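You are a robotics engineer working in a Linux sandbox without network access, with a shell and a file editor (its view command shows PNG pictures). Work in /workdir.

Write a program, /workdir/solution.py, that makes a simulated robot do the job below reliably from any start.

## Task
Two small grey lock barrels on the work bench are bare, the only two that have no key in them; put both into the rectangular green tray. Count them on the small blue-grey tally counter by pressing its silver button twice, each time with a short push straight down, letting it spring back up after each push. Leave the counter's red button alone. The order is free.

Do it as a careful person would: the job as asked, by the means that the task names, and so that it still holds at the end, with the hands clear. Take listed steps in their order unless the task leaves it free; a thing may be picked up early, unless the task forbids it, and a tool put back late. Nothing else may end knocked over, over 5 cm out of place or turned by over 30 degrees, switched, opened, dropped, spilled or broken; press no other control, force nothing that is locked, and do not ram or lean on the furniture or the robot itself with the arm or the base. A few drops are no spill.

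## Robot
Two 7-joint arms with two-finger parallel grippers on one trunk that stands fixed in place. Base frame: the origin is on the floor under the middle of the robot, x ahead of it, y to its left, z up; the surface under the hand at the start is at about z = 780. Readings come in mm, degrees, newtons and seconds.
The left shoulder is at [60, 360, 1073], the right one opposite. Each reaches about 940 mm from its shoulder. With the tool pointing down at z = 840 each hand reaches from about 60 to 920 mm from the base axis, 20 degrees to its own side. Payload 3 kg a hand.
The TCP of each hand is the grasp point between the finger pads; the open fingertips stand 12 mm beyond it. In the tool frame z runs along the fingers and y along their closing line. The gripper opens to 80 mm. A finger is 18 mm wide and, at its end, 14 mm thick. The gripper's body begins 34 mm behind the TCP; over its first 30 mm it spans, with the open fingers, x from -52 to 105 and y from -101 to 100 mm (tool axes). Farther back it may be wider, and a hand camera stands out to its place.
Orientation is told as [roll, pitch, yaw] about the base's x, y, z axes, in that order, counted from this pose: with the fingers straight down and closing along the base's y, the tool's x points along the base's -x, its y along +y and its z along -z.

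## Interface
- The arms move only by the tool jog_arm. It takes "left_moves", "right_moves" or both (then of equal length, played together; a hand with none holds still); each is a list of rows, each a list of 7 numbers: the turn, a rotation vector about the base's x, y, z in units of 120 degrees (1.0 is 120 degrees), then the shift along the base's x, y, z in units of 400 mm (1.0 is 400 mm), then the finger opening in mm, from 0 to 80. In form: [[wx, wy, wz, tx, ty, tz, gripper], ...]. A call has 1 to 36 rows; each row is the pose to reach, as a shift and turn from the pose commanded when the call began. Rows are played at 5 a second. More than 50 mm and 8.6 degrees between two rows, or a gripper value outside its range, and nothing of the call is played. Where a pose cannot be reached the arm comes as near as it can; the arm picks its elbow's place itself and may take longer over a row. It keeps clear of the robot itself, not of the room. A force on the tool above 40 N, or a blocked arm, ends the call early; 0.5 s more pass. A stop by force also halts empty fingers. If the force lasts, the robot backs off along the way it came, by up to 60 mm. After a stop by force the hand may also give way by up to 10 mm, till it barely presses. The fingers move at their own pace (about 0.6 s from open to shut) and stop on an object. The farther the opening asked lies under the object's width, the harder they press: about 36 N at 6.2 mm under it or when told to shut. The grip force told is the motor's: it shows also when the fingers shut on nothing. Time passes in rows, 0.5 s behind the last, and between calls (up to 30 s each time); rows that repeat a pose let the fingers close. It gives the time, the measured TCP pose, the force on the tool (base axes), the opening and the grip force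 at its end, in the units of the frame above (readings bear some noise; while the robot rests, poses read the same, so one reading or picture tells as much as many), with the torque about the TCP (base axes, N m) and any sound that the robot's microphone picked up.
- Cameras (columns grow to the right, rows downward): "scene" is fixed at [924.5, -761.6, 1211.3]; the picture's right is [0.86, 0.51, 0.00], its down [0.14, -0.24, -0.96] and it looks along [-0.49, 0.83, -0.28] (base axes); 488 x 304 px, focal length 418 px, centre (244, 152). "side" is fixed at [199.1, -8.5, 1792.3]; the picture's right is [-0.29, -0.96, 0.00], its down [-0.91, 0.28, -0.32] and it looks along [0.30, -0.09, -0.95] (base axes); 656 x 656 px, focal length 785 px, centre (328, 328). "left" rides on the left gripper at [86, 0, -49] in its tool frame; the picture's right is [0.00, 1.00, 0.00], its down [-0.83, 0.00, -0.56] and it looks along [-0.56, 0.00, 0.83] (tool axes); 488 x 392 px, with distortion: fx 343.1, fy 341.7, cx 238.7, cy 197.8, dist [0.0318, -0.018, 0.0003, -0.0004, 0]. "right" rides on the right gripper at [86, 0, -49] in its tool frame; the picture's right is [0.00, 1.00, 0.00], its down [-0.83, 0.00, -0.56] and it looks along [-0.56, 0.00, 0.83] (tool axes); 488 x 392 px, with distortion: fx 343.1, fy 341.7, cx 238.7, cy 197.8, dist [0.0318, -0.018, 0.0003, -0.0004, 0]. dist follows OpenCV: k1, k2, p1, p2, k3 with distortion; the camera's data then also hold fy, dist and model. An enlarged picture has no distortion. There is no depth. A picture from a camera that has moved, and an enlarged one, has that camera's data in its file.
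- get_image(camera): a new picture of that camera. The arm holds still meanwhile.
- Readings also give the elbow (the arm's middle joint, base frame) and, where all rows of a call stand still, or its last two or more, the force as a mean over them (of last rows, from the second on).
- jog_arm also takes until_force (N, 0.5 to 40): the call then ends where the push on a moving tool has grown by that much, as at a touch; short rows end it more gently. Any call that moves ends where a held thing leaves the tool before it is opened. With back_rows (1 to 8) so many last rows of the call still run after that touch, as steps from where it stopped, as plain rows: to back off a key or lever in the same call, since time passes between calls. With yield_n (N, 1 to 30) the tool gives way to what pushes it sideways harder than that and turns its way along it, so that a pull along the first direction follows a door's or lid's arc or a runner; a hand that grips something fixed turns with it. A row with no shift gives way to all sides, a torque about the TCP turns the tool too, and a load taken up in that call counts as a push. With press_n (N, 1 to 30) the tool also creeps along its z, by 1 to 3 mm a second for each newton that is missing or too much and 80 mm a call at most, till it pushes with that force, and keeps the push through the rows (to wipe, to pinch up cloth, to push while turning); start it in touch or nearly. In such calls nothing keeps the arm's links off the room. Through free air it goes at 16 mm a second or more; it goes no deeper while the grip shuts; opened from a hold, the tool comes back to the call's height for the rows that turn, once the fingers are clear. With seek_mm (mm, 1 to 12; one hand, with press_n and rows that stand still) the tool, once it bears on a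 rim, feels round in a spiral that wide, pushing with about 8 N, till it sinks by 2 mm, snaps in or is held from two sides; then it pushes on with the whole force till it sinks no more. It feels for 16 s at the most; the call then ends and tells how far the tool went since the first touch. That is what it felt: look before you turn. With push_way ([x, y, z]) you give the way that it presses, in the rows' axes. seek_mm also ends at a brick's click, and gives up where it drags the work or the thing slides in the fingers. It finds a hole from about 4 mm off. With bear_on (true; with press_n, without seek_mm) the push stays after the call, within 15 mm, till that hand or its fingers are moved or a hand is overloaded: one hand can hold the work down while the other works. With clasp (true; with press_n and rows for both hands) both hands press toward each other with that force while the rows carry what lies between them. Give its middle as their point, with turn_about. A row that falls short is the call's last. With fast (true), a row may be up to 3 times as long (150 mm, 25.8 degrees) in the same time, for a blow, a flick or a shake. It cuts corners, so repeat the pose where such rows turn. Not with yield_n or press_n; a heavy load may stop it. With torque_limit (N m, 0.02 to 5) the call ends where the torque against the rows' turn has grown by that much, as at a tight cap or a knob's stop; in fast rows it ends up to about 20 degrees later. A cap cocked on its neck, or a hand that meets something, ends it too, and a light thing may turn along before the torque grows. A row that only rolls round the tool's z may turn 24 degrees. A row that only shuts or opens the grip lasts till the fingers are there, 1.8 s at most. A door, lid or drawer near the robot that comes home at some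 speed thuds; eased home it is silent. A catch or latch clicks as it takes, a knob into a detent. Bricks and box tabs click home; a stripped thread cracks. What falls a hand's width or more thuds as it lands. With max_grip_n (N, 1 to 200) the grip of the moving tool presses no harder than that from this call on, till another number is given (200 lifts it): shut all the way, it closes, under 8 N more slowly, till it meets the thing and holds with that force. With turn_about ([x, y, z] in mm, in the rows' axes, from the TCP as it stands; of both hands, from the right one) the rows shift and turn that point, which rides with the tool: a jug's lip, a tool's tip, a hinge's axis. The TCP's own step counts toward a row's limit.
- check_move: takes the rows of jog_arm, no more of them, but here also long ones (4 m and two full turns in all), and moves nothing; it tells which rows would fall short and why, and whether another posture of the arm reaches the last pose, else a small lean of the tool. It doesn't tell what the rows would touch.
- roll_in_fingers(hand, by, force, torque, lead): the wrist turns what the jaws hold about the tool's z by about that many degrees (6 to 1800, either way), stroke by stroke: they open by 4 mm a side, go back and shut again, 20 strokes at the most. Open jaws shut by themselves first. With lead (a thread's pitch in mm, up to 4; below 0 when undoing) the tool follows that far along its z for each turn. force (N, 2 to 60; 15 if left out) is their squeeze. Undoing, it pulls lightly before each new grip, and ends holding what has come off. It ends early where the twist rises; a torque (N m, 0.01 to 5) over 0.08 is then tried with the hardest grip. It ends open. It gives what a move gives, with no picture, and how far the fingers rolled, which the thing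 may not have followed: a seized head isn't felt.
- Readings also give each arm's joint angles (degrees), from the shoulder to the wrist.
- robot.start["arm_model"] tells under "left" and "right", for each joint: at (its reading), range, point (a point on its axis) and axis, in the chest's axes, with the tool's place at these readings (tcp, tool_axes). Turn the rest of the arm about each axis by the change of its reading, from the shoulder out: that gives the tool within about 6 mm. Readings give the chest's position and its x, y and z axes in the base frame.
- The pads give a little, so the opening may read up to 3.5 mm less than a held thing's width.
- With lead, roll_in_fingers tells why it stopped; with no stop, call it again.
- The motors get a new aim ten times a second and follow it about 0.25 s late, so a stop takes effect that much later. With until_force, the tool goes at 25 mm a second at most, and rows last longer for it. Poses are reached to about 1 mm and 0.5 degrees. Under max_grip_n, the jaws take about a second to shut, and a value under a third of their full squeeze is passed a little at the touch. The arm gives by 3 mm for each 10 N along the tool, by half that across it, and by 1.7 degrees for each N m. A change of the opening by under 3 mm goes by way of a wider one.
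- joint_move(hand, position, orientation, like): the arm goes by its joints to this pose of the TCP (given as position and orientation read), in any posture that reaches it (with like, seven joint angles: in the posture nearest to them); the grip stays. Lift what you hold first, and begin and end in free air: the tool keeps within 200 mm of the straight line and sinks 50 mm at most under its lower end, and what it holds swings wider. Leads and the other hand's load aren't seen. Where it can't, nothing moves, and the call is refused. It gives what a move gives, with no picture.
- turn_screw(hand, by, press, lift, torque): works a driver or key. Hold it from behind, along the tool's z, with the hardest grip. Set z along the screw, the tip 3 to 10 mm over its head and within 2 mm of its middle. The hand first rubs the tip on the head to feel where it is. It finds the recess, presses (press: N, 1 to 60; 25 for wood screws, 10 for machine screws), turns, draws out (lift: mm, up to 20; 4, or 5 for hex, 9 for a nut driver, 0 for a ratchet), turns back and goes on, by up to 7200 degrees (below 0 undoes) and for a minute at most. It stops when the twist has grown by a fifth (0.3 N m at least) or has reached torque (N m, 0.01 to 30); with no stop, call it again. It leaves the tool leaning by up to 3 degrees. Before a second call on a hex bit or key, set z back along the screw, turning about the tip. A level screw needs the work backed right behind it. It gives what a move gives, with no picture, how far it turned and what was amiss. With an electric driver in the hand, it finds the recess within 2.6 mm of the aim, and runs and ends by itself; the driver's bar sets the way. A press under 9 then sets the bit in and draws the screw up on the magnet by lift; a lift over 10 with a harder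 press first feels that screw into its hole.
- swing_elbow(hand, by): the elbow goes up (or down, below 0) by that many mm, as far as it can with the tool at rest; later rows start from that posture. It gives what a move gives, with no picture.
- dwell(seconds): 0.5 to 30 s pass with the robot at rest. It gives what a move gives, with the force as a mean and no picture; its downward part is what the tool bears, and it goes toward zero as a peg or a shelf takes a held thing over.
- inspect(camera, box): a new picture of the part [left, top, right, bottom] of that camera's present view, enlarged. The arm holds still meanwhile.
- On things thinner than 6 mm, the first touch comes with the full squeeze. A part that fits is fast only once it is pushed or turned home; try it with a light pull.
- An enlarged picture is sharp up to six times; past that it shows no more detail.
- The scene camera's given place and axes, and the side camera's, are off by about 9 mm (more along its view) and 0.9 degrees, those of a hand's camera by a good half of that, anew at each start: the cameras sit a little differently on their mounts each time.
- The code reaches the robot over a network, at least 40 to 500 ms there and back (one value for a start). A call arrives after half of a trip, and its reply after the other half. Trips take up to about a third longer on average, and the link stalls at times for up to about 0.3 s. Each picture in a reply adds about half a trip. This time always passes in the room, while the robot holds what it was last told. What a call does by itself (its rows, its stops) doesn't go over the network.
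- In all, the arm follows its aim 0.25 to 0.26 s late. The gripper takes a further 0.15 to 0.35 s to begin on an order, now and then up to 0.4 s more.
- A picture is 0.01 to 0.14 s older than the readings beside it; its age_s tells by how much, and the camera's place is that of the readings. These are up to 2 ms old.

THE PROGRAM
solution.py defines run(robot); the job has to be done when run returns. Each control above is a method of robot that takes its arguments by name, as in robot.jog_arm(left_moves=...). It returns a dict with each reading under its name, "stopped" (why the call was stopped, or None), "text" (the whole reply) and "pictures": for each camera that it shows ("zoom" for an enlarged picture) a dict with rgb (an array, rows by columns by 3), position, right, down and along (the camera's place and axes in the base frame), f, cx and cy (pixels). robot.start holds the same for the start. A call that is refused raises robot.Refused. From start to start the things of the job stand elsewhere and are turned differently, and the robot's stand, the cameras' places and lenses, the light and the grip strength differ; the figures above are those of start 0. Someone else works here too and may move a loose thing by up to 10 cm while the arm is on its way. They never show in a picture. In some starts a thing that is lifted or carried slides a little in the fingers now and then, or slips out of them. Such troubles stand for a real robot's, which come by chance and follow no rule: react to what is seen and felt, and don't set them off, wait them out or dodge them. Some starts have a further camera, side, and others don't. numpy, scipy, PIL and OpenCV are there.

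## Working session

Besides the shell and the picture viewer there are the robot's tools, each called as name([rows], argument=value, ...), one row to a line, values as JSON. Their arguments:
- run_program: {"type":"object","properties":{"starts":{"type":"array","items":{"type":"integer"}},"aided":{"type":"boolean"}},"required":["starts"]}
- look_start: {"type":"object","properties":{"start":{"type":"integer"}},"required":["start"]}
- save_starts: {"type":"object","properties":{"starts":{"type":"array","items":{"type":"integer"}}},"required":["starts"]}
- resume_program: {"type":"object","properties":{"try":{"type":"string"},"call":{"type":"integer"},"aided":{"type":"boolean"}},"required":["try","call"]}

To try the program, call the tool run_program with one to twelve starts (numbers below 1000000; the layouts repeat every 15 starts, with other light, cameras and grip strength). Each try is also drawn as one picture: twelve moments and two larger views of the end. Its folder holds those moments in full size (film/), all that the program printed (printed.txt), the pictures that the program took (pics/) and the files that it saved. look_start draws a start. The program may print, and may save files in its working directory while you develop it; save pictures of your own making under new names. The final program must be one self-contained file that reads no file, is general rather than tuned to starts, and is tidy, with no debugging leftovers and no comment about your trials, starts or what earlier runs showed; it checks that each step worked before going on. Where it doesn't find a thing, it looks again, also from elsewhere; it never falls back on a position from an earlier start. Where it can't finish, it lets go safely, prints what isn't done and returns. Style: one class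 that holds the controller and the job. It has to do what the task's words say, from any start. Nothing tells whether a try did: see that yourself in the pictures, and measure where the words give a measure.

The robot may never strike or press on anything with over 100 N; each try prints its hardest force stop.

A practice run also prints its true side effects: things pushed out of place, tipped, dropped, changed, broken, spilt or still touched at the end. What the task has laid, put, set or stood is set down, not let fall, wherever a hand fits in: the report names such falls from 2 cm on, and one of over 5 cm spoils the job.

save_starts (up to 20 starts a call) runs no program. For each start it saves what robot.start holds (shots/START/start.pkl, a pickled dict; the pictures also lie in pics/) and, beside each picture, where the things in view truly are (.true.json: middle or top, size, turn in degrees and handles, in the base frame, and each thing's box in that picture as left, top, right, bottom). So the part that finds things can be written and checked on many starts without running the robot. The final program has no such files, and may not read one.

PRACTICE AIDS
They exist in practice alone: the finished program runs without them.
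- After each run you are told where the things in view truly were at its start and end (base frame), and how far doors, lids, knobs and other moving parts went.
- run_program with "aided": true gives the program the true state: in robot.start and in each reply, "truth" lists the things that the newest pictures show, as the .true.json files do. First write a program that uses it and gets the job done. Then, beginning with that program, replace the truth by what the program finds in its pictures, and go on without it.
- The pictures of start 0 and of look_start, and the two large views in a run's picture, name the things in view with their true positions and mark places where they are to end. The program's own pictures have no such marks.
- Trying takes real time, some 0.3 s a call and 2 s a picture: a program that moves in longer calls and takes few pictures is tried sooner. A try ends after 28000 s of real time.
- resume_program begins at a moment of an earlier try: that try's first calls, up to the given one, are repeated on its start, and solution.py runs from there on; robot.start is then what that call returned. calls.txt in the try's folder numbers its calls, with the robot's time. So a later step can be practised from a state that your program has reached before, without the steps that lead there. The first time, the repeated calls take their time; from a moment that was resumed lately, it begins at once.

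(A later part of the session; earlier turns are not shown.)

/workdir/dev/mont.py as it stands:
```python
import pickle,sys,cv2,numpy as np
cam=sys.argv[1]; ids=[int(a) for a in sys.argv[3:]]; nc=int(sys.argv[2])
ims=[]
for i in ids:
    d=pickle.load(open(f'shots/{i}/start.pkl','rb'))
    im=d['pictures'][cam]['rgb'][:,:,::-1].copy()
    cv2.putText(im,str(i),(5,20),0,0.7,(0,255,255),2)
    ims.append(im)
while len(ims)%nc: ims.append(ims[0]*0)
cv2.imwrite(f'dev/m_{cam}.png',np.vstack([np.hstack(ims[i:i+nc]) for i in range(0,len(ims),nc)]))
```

View /workdir/dev/m_side.png

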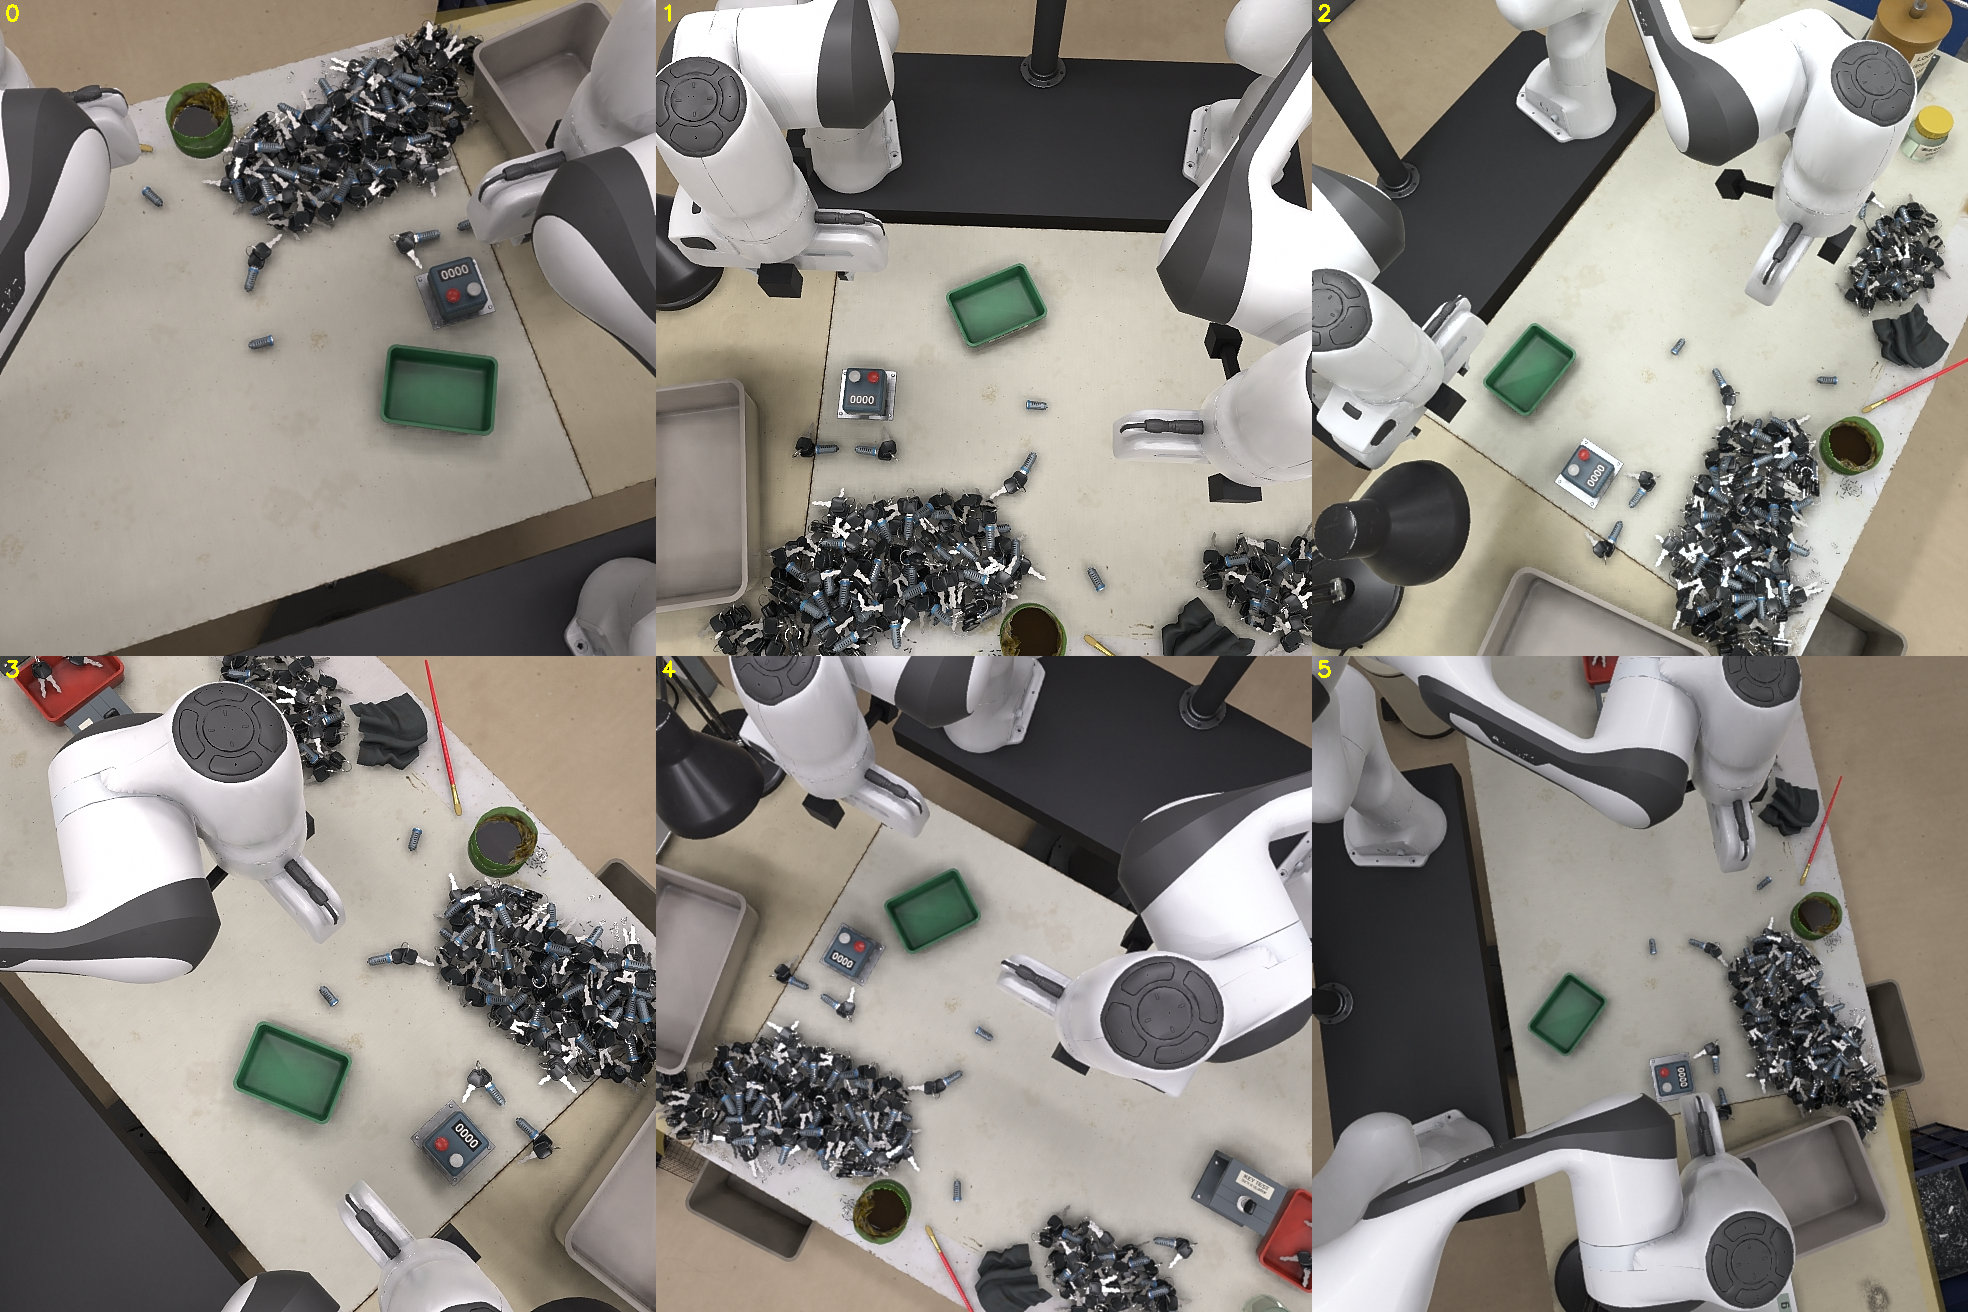

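```bash
cd /workdir; python3 dev/mont.py right 4 0 1 2 3 4 5 6 7 8 9 10 11; python3 dev/mont.py left 4 0 1 2 3 4 5 6 7 8 9 10 11;  python3 dev/mont.py scene 4 0 1 2 3 4 5 6 7 8 9 10 11 12 13 14 15
```

```text
(no output)
```

View /workdir/dev/m_right.png

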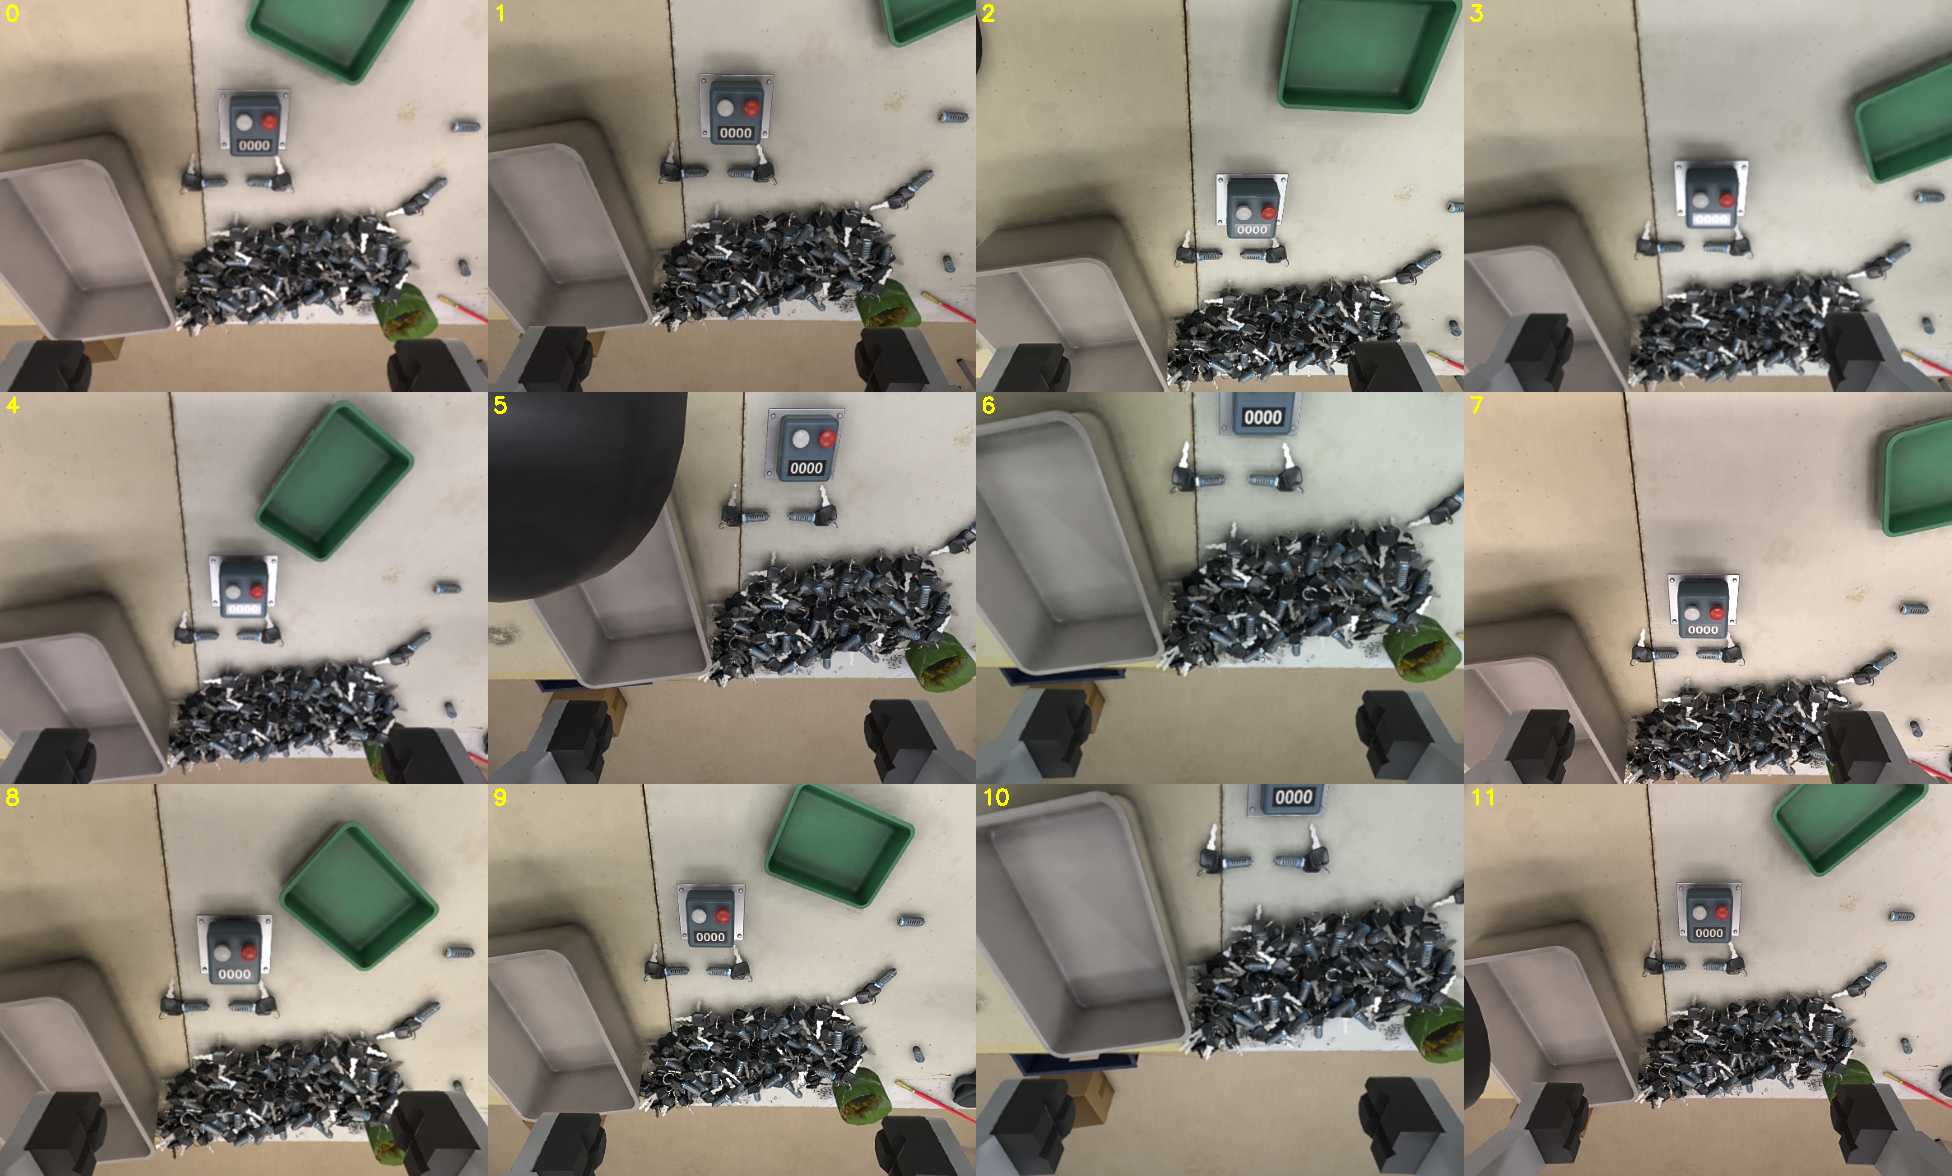

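View /workdir/dev/m_left.png

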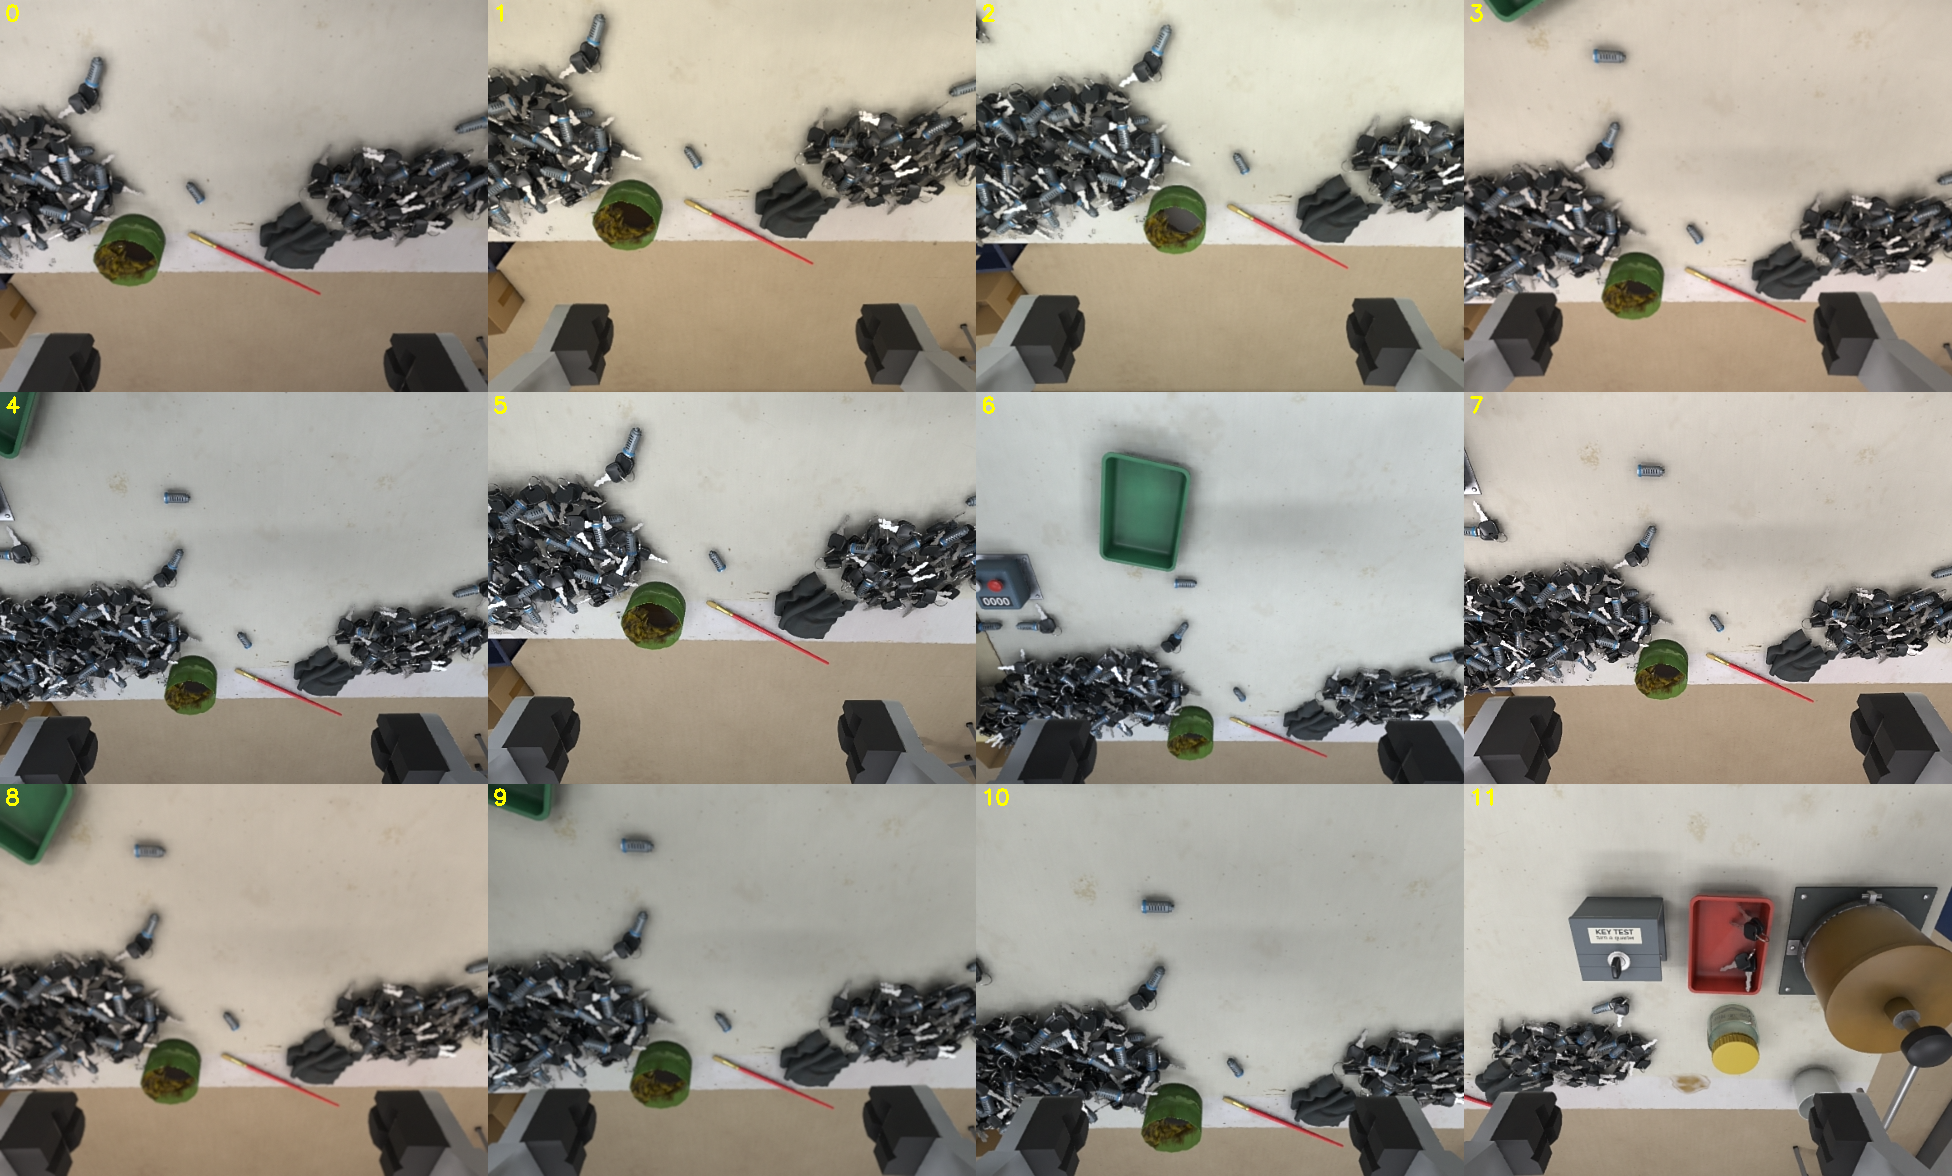

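View /workdir/dev/m_scene.png

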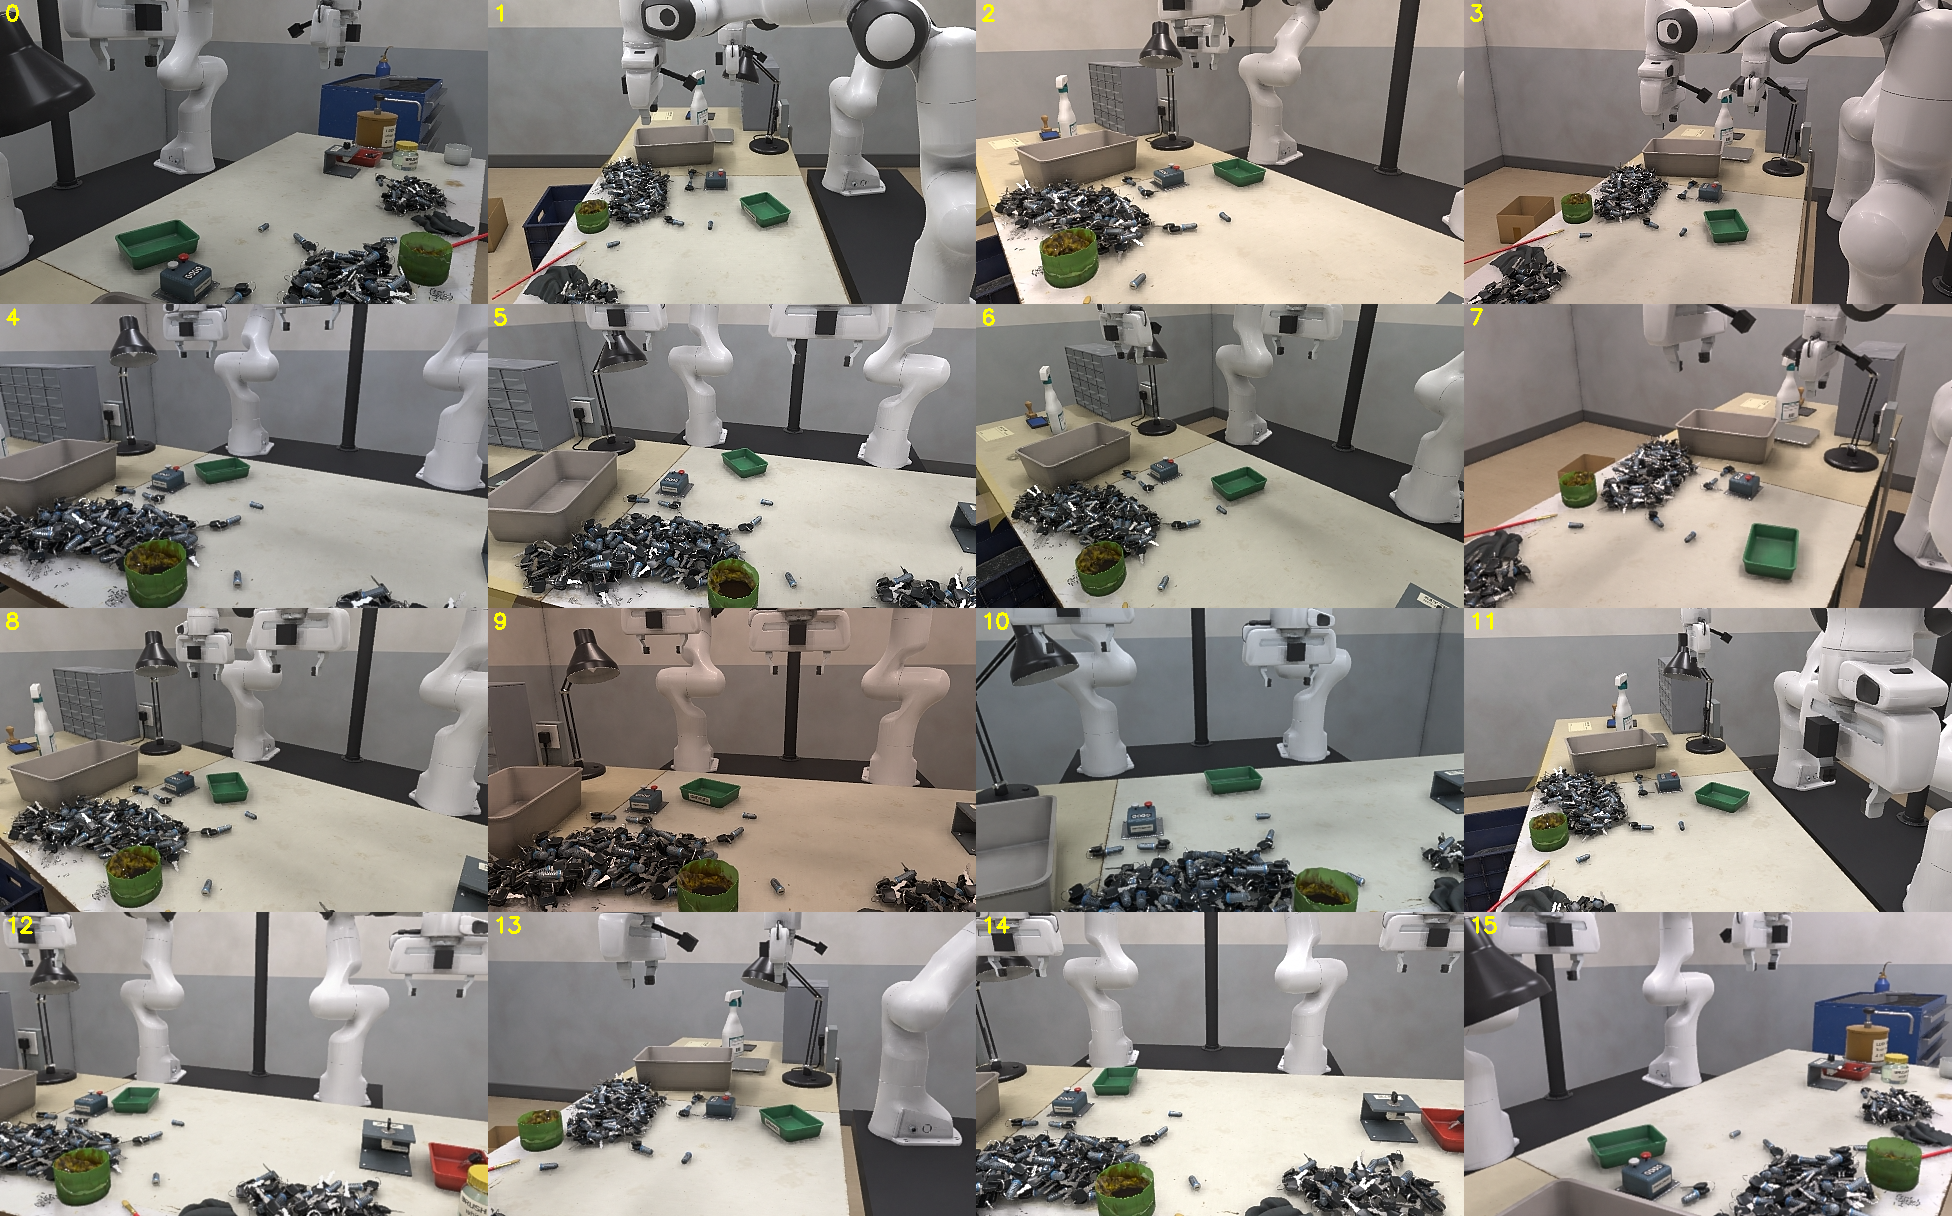

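```bash
cd /workdir; cat > dev/lamp.py <<'E'
import pickle,json,cv2,numpy as np
# visual hull of dark pixels near the lamp, in bench frame (start 0 frame)
def proj(p,P):
    d=P-p['position']; x=d@p['right']; y=d@p['down']; z=d@p['along']
    return p['cx']+p['f']*x/z, p['cy']+p['f']*y/z, z
g=np.stack(np.meshgrid(np.arange(150,600,6.),np.arange(-800,-300,6.),np.arange(790,1300,6.),indexing='ij'),-1)
P=g.reshape(-1,3); seen=np.zeros(len(P)); dark=np.zeros(len(P))
for i in range(20):
    d=pickle.load(open(f'shots/{i}/start.pkl','rb'))
    t=json.load(open(f'shots/{i}/pics/000_side.true.json'))['things']
    k=[x for x in t if x['name']=='count key'][0]['centre']; sh=np.array([k[0]-504,k[1]+293,0])
    for c in('scene','side'):
        p=d['pictures'][c]; im=p['rgb'].astype(float).mean(2)
        u,v,z=proj(p,P+sh); ok=(z>0)&(u>=0)&(v>=0)&(u<im.shape[1]-1)&(v<im.shape[0]-1)
        m=cv2.morphologyEx((im<62).astype(np.uint8),cv2.MORPH_CLOSE,np.ones((5,5)))
        seen+=ok; dark[ok]+=m[v[ok].astype(int),u[ok].astype(int)]
r=(dark/np.maximum(seen,1)); Q=P[(r>0.6)&(seen>8)]
for z in range(790,1300,24):
    q=Q[(Q[:,2]>=z)&(Q[:,2]<z+24)]
    if len(q): print(z,len(q),q[:,0].min(),q[:,0].max(),q[:,1].min(),q[:,1].max(), np.median(q,0))
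E
python3 dev/lamp.py
python3 - <<'E'
import pickle,cv2,numpy as np
ims=[]
for i,c,b in[(4,'scene',(80,0,260,200)),(5,'scene',(70,0,250,200)),(10,'scene',(0,0,180,200)),(13,'scene',(220,0,400,200))]:
    d=pickle.load(open(f'/workdir/shots/{i}/start.pkl','rb'))
    ims.append(cv2.resize(d['pictures'][c]['rgb'][b[1]:b[3],b[0]:b[2],::-1],None,fx=2.6,fy=2.6,interpolation=cv2.INTER_CUBIC))
cv2.imwrite('/workdir/dev/a.png',np.hstack(ims))
for i in range(20):
    d=pickle.load(open(f'/workdir/shots/{i}/start.pkl','rb'))
    for h in('left','right'):
        p=d['pictures'][h]; R=np.diag([-1,1,-1.])
        print(i,h,np.round(R@(p['position']-d[h+'_position']),1),np.round(R@p['along'],3),p['f'],p['cx'],p['cy'],p['dist'][:2], d[h+'_joint angles'],d[h+'_elbow'])
E
```

```text
790 2636 228.0 390.0 -800.0 -542.0 [ 312. -638.  796.]
814 1865 240.0 402.0 -800.0 -530.0 [ 330. -614.  820.]
838 1090 258.0 408.0 -800.0 -530.0 [ 342. -602.  844.]
862 514 258.0 414.0 -800.0 -524.0 [ 351. -596.  868.]
886 274 258.0 408.0 -800.0 -530.0 [ 294. -668.  892.]
910 159 270.0 396.0 -722.0 -578.0 [ 300. -650.  916.]
934 90 270.0 336.0 -686.0 -614.0 [ 300. -656.  940.]
958 16 288.0 300.0 -674.0 -644.0 [ 300. -662.  970.]
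982 12 282.0 306.0 -674.0 -638.0 [ 300. -650.  982.]
1006 35 276.0 300.0 -692.0 -650.0 [ 282. -674. 1018.]
1030 22 276.0 300.0 -686.0 -650.0 [ 288. -668. 1030.]
1054 3 288.0 306.0 -668.0 -638.0 [ 300. -650. 1072.]
1078 2 306.0 312.0 -638.0 -626.0 [ 309. -632. 1078.]
1102 2 336.0 342.0 -524.0 -524.0 [ 339. -524. 1120.]
1126 214 342.0 492.0 -554.0 -392.0 [ 408. -428. 1138.]
1150 59 366.0 468.0 -560.0 -380.0 [ 408. -428. 1150.]
1198 55 402.0 438.0 -494.0 -458.0 [ 420. -476. 1204.]
0 left [ 86.3   0.8 -49.4] [-0.563  0.001  0.827] 343.1 238.7 197.8 [ 0.0318 -0.018 ] [17.8, 4.8, 3.7, 100.9, -0.3, 74.3, 21.6] [162.2, 322.2, 1380.4]
0 right [ 86.6   0.4 -48. ] [-0.563  0.001  0.827] 343.1 238.7 197.8 [ 0.0318 -0.018 ] [3.6, -32.1, 4.5, 135.7, 2.5, 76.3, 6.8] [-37.6, -361.3, 1385.2]
1 left [ 83.1   0.  -45.5] [-0.562  0.     0.827] 343.1 238.7 197.8 [ 0.0318 -0.018 ] [17.2, 13.1, 4.6, 87.3, -1.1, 79.6, 21.9] [204.7, 310.5, 1362.5]
1 right [ 85.5   0.  -47.8] [-0.561 -0.     0.828] 343.1 238.7 197.8 [ 0.0318 -0.018 ] [3.7, -27.0, 4.8, 134.0, 2.3, 73.0, 7.2] [-11.5, -358.4, 1391.7]
2 left [ 86.1   0.  -49.5] [-0.562 -0.001  0.827] 343.1 238.7 197.8 [ 0.0318 -0.018 ] [26.6, 16.9, 2.8, 81.1, -0.8, 82.0, 29.5] [211.5, 279.4, 1350.6]
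2 right [ 86.6  -0.1 -47.6] [-0.562 -0.002  0.827] 343.1 238.7 197.8 [ 0.0318 -0.018 ] [0.6, -48.5, 4.5, 155.3, 3.5, 73.1, 2.5] [-122.3, -354.5, 1344.6]
3 left [ 86.3  -0.2 -49.4] [-0.563 -0.001  0.826] 343.1 238.7 197.8 [ 0.0318 -0.018 ] [24.3, -2.6, 5.2, 112.7, 0.3, 69.9, 29.4] [117.1, 324.4, 1390.7]
3 right [ 86.3  -0.3 -48. ] [-0.563 -0.     0.827] 343.1 238.7 197.8 [ 0.0318 -0.018 ] [5.2, -40.5, 5.5, 153.1, 3.9, 67.4, 7.9] [-82.7, -363.8, 1366.2]
4 left [ 85.7   0.2 -49.2] [-0.563  0.001  0.826] 343.1 238.7 197.8 [ 0.0318 -0.018 ] [31.3, 0.4, 5.5, 100.6, 0.0, 79.0, 36.8] [127.2, 310.8, 1386.6]
4 right [ 85.9   0.3 -47.7] [-0.563  0.001  0.826] 343.1 238.7 197.8 [ 0.0318 -0.018 ] [1.5, -38.1, 2.0, 145.7, 1.3, 72.3, 2.7] [-72.8, -359.8, 1371.6]
5 left [ 86.1   0.3 -49.3] [-0.562  0.001  0.827] 343.1 238.7 197.8 [ 0.0318 -0.018 ] [20.8, 11.5, 5.1, 87.5, -1.0, 81.1, 26.1] [188.1, 301.7, 1364.9]
5 right [ 86.4   0.3 -47.7] [-0.562  0.001  0.827] 343.1 238.7 197.8 [ 0.0318 -0.018 ] [-0.6, -18.4, -0.6, 122.3, -0.2, 76.1, -1.2] [37.3, -363.3, 1400.9]
6 left [ 86.1   0.5 -49.4] [-0.563  0.002  0.827] 343.1 238.7 197.8 [ 0.0318 -0.018 ] [38.4, -27.0, 8.5, 129.1, 4.0, 77.6, 45.1] [-2.5, 393.1, 1389.8]
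6 right [ 86.6   0.1 -48.1] [-0.563  0.002  0.826] 343.1 238.7 197.8 [ 0.0318 -0.018 ] [0.5, -9.1, 3.2, 116.2, 0.5, 72.9, 3.5] [92.1, -353.6, 1394.6]
7 left [ 85.9  -0.3 -49.4] [-0.562 -0.001  0.827] 343.1 238.7 197.8 [ 0.0318 -0.018 ] [35.1, -1.9, 4.5, 102.8, 0.2, 79.1, 39.6] [114.9, 312.6, 1393.3]
7 right [ 85.5  -0.6 -47.9] [-0.562 -0.     0.827] 343.1 238.7 197.8 [ 0.0318 -0.018 ] [2.0, -48.6, 3.0, 157.5, 2.4, 71.1, 3.2] [-123.9, -363.0, 1339.7]
8 left [ 86.2   0.3 -49.6] [-0.562  0.001  0.827] 343.1 238.7 197.8 [ 0.0318 -0.018 ] [25.8, -5.9, 4.8, 113.6, 0.5, 72.3, 30.4] [101.2, 330.4, 1395.0]
8 right [ 86.8  -0.1 -47.5] [-0.562  0.001  0.827] 343.1 238.7 197.8 [ 0.0318 -0.018 ] [8.1, -37.0, 5.5, 147.8, 3.5, 69.1, 11.2] [-64.1, -372.7, 1374.8]
9 left [ 86.    0.2 -49.3] [-0.562 -0.001  0.827] 343.1 238.7 197.8 [ 0.0318 -0.018 ] [26.2, 1.2, 8.4, 108.2, -0.2, 70.6, 34.7] [133.9, 309.5, 1386.1]
9 right [ 86.5   0.4 -47.9] [-0.562 -0.     0.827] 343.1 238.7 197.8 [ 0.0318 -0.018 ] [3.0, -34.8, 4.6, 136.1, 2.7, 78.7, 6.3] [-50.9, -357.7, 1378.7]
10 left [ 86.6  -0.3 -49.7] [-0.562  0.001  0.827] 343.1 238.7 197.8 [ 0.0318 -0.018 ] [22.7, -3.6, 5.7, 120.5, 0.4, 63.1, 28.2] [114.6, 329.0, 1391.5]
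10 right [ 86.   -0.6 -47.8] [-0.562  0.001  0.827] 343.1 238.7 197.8 [ 0.0318 -0.018 ] [2.7, 0.2, 2.4, 103.1, 0.0, 76.6, 5.0] [146.0, -349.8, 1388.5]
11 left [ 86.1   0.7 -49.2] [-0.562  0.001  0.827] 343.1 238.7 197.8 [ 0.0318 -0.018 ] [-24.0, -25.2, -0.7, 131.5, -0.3, 73.7, -24.5] [5.3, 336.4, 1393.9]
11 right [ 86.2  -0.1 -47.7] [-0.562  0.001  0.827] 343.1 238.7 197.8 [ 0.0318 -0.018 ] [1.6, -36.0, 1.8, 135.8, 1.1, 80.2, 2.9] [-58.3, -360.0, 1378.2]
12 left [ 85.9  -0.2 -49.2] [-0.562  0.001  0.827] 343.1 238.7 197.8 [ 0.0318 -0.018 ] [-28.0, -24.6, -0.7, 135.1, -0.3, 69.6, -28.5] [7.5, 336.2, 1395.7]
12 right [ 86.7  -0.1 -48.3] [-0.563  0.     0.827] 343.1 238.7 197.8 [ 0.0318 -0.018 ] [-3.0, -15.5, -0.4, 119.5, -0.1, 76.0, -3.3] [53.6, -360.5, 1399.6]
13 left [ 86.    0.5 -49.4] [-0.562  0.002  0.827] 343.1 238.7 197.8 [ 0.0318 -0.018 ] [28.0, 14.0, 4.8, 88.8, -1.2, 77.2, 32.9] [193.3, 279.1, 1361.0]
13 right [ 86.2   0.4 -47.9] [-0.562  0.002  0.827] 343.1 238.7 197.8 [ 0.0318 -0.018 ] [4.4, -44.2, 4.1, 147.5, 2.9, 76.6, 6.6] [-101.0, -367.2, 1354.2]
14 left [ 85.8   0.2 -49.7] [-0.563  0.001  0.827] 343.1 238.7 197.8 [ 0.0318 -0.018 ] [-27.7, -24.7, -0.1, 134.6, -0.1, 70.1, -27.8] [10.0, 334.8, 1396.9]
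14 right [ 86.4   0.5 -48. ] [-0.562  0.001  0.827] 343.1 238.7 197.8 [ 0.0318 -0.018 ] [1.7, -16.3, -0.1, 128.1, 0.0, 68.2, 1.7] [47.6, -357.7, 1397.6]
15 left [ 86.2   0.1 -49.4] [-0.563 -0.     0.827] 343.1 238.7 197.8 [ 0.0318 -0.018 ] [23.6, -2.8, 5.8, 108.9, 0.3, 73.8, 29.3] [118.8, 326.3, 1391.7]
15 right [ 86.3  -0.1 -48.1] [-0.563 -0.001  0.826] 343.1 238.7 197.8 [ 0.0318 -0.018 ] [1.2, -48.1, 3.9, 148.4, 3.0, 79.7, 3.3] [-119.7, -358.6, 1347.1]
16 left [ 85.7   0.2 -49.6] [-0.563 -0.001  0.827] 343.1 238.7 197.8 [ 0.0318 -0.018 ] [18.1, 11.8, 5.5, 96.2, -1.2, 72.0, 23.9] [195.9, 308.6, 1365.2]
16 right [ 85.9   0.5 -47.8] [-0.562 -0.001  0.827] 343.1 238.7 197.8 [ 0.0318 -0.018 ] [0.1, -5.8, 0.1, 117.2, 0.0, 68.5, 0.2] [107.7, -363.5, 1391.6]
17 left [ 86.3   0.3 -49.4] [-0.563 -0.001  0.826] 343.1 238.7 197.8 [ 0.0318 -0.018 ] [-28.9, -24.3, 0.7, 136.4, 0.3, 67.9, -28.4] [13.3, 333.5, 1394.1]
17 right [ 86.7  -0.3 -47.9] [-0.563 -0.     0.826] 343.1 238.7 197.8 [ 0.0318 -0.018 ] [4.3, -26.3, 4.7, 140.9, 2.3, 65.3, 7.6] [-5.0, -358.5, 1394.7]
18 left [ 85.5   0.1 -49.6] [-0.564 -0.002  0.826] 343.1 238.7 197.8 [ 0.0318 -0.018 ] [-30.6, -24.5, -0.6, 135.8, -0.3, 68.7, -31.1] [9.0, 334.3, 1394.6]
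18 right [ 85.2   0.1 -48. ] [-0.563 -0.002  0.826] 343.1 238.7 197.8 [ 0.0318 -0.018 ] [0.7, -8.6, 3.6, 123.6, 0.6, 65.0, 4.0] [93.7, -354.5, 1399.7]
19 left [ 85.6   0.4 -49.5] [-0.562  0.002  0.827] 343.1 238.7 197.8 [ 0.0318 -0.018 ] [-24.4, -24.1, -0.7, 137.3, -0.3, 66.7, -24.9] [13.2, 340.8, 1396.1]
19 right [ 85.6   0.5 -48. ] [-0.562  0.001  0.827] 343.1 238.7 197.8 [ 0.0318 -0.018 ] [2.7, -42.2, -3.0, 138.7, -2.1, 83.5, 0.7] [-90.9, -372.7, 1363.4]
```

View /workdir/dev/a.png

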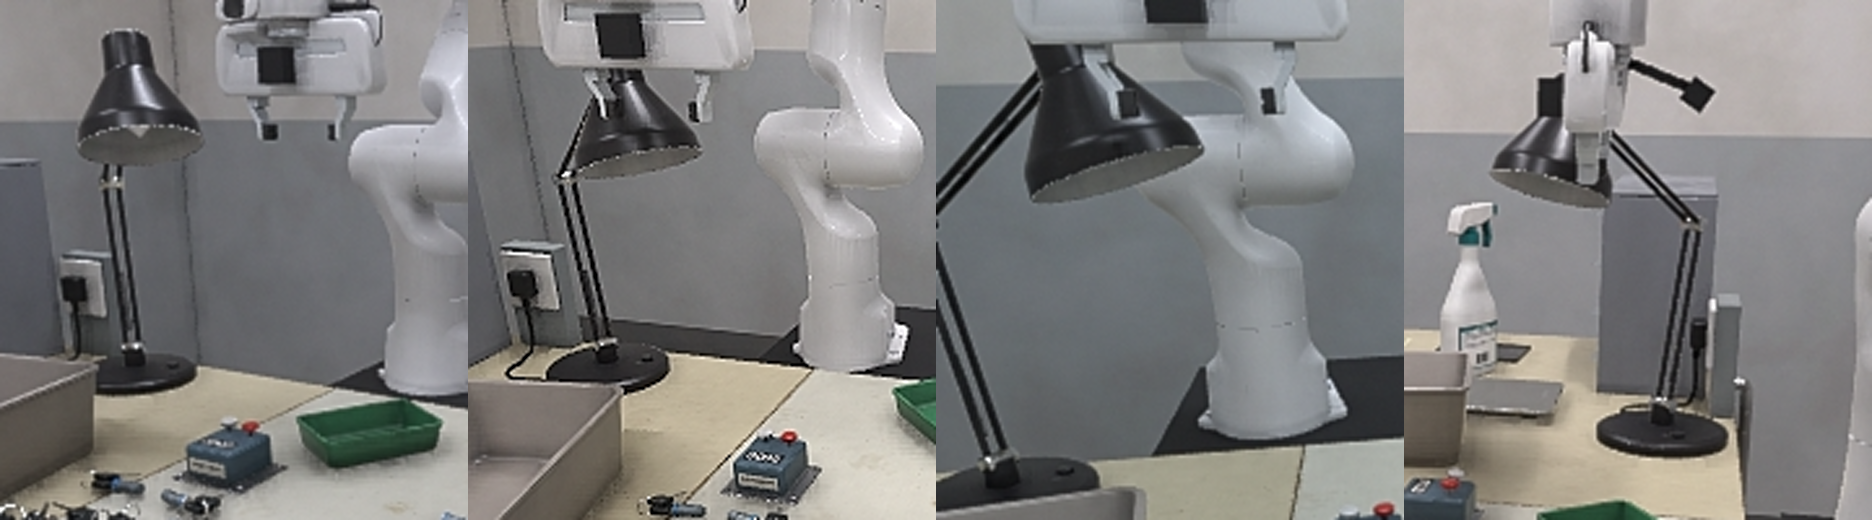

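```bash
cd /workdir; cat > dev/base.py <<'E'
import pickle, numpy as np
from scipy.spatial.transform import Rotation as Rot
R0=np.diag([-1.,1,-1])
def rpy(r,p,y): return Rot.from_euler('xyz',[r,p,y],degrees=True).as_matrix()@R0
class B:
    def __init__(s,robot):
        s.r=robot; s.last=robot.start; s.log=[('start',robot.start)]; s.g={h:float(np.clip(robot.start[h+'_gripper_width'],0,80)) for h in('left','right')}
    def pose(s,h): return np.array(s.last[h+'_position']),rpy(*s.last[h+'_orientation'])
    def rows(s,h,p,R,g,n):
        p0,Ra=s.pose(h); w=Rot.from_matrix(R@Ra.T).as_rotvec(degrees=True); d=np.array(p)-p0
        return [[*(w*k/n/120),*(d*k/n/400),g] for k in range(1,n+1)]
    def n(s,h,p,R,step):
        p0,Ra=s.pose(h); w=Rot.from_matrix(R@Ra.T).as_rotvec(degrees=True); d=np.array(p)-p0
        return int(max(1,np.ceil(np.linalg.norm(d)/step),np.ceil(np.linalg.norm(w)/8)))
    def go(s,h,p,R,g=None,step=40,hold=0,tag='',**kw):
        if g is not None: s.g[h]=g
        rows=s.rows(h,p,R,s.g[h],s.n(h,p,R,step)); rows+=[rows[-1]]*hold
        rows=[[float(x) for x in r] for r in rows]
        s.last=s.r.jog_arm(**{h+'_moves':rows},**kw); s.log.append((tag,s.last))
        l=s.last
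        print('go',tag,h,np.round(p,1),'->',l[h+'_position'],l[h+'_orientation'],'F',l[h+'_contact_force'],'w',l[h+'_gripper_width'],l[h+'_gripper_force'],'q',l[h+'_joint angles'],'el',l[h+'_elbow'],'stop',l['stopped'],'t',l['time_s'],list(l.get('pictures',{})))
        return l
    def pic(s,c,tag=''):
        l=s.r.get_image(camera=c); s.log.append((tag,l)); return l
    def zoom(s,c,box,tag=''):
        l=s.r.inspect(camera=c,box=box); s.log.append((tag,l)); return l
    def save(s): pickle.dump(s.log,open('log.pkl','wb'))
    def truth(s,name): return [t for t in (s.r.start['truth']['things'] if isinstance(s.r.start['truth'],dict) else s.r.start['truth']) if t['name']==name]
E
cat dev/base.py > solution.py; cat >> solution.py <<'E'
def run(robot):
    b=B(robot)
    try:
        print(type(robot.start['truth']))
        D=rpy(0,0,0)
        p,_=b.pose('right')
        l=b.go('right',[p[0],p[1],1350],D); print(l['text']); print(l.keys())
        b.go('right',[400,-400,1350],D)
        b.go('left',[420,50,1100],D); l=b.pic('left','survey'); print(l['text'],l.keys())
        b.go('left',[529,-7,900],D); b.pic('left','near')
        b.go('left',[529,-7,850],D,g=30,hold=3); b.pic('left','near2')
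        l=b.zoom('left',[160,120,320,250],'z'); print(l['text'],{k:(v if k!='rgb' else v.shape) for k,v in l['pictures']['zoom'].items()})
        b.go('left',[529,60,850],D,g=0,hold=3); b.pic('left','shut')
        b.zoom('left',[160,260,320,390],'z')
        sc=b.r.start['pictures']['scene']
        b.go('left',[529,60,805],D)
        b.go('left',[529,60,780],D,step=5,until_force=4)
        b.go('left',[529,60,800],D,g=30,hold=3)
        for c in('scene',):
            p=b.r.start['pictures'][c]; d=np.array([529,60,820])-p['position']; u=p['cx']+p['f']*(d@p['right'])/(d@p['along']); v=p['cy']+p['f']*(d@p['down'])/(d@p['along'])
            b.zoom(c,[int(u-60),int(v-45),int(u+60),int(v+45)],'z')
        b.go('left',[529,60,950],D,g=80)
        rows=b.rows('left',[900,0,800],D,80,2); l=robot.check_move(left_moves=[[float(x) for x in r] for r in rows]); print(l)
        rows=b.rows('left',[700,0,800],D,80,2); l=robot.check_move(left_moves=[[float(x) for x in r] for r in rows]); print(l)
        b.go('left',[740,80,950],D); b.pic('left','far')
        b.go('left',[760,83,900],rpy(0,0,30)); b.pic('left','far2')
        b.go('left',[700,83,1000],rpy(0,0,0))
        b.go('left',[450,350,1100],D)
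        b.go('right',[450,-120,1350],D)
        b.go('right',[450,-120,1000],D); b.pic('right','c0')
        b.go('right',[480,-150,920],D,g=0)
        b.go('right',[504,-230,900],D); b.pic('right','c1'); b.pic('side'); b.pic('scene')
    finally: b.save()
E
```

```text
(no output)
```

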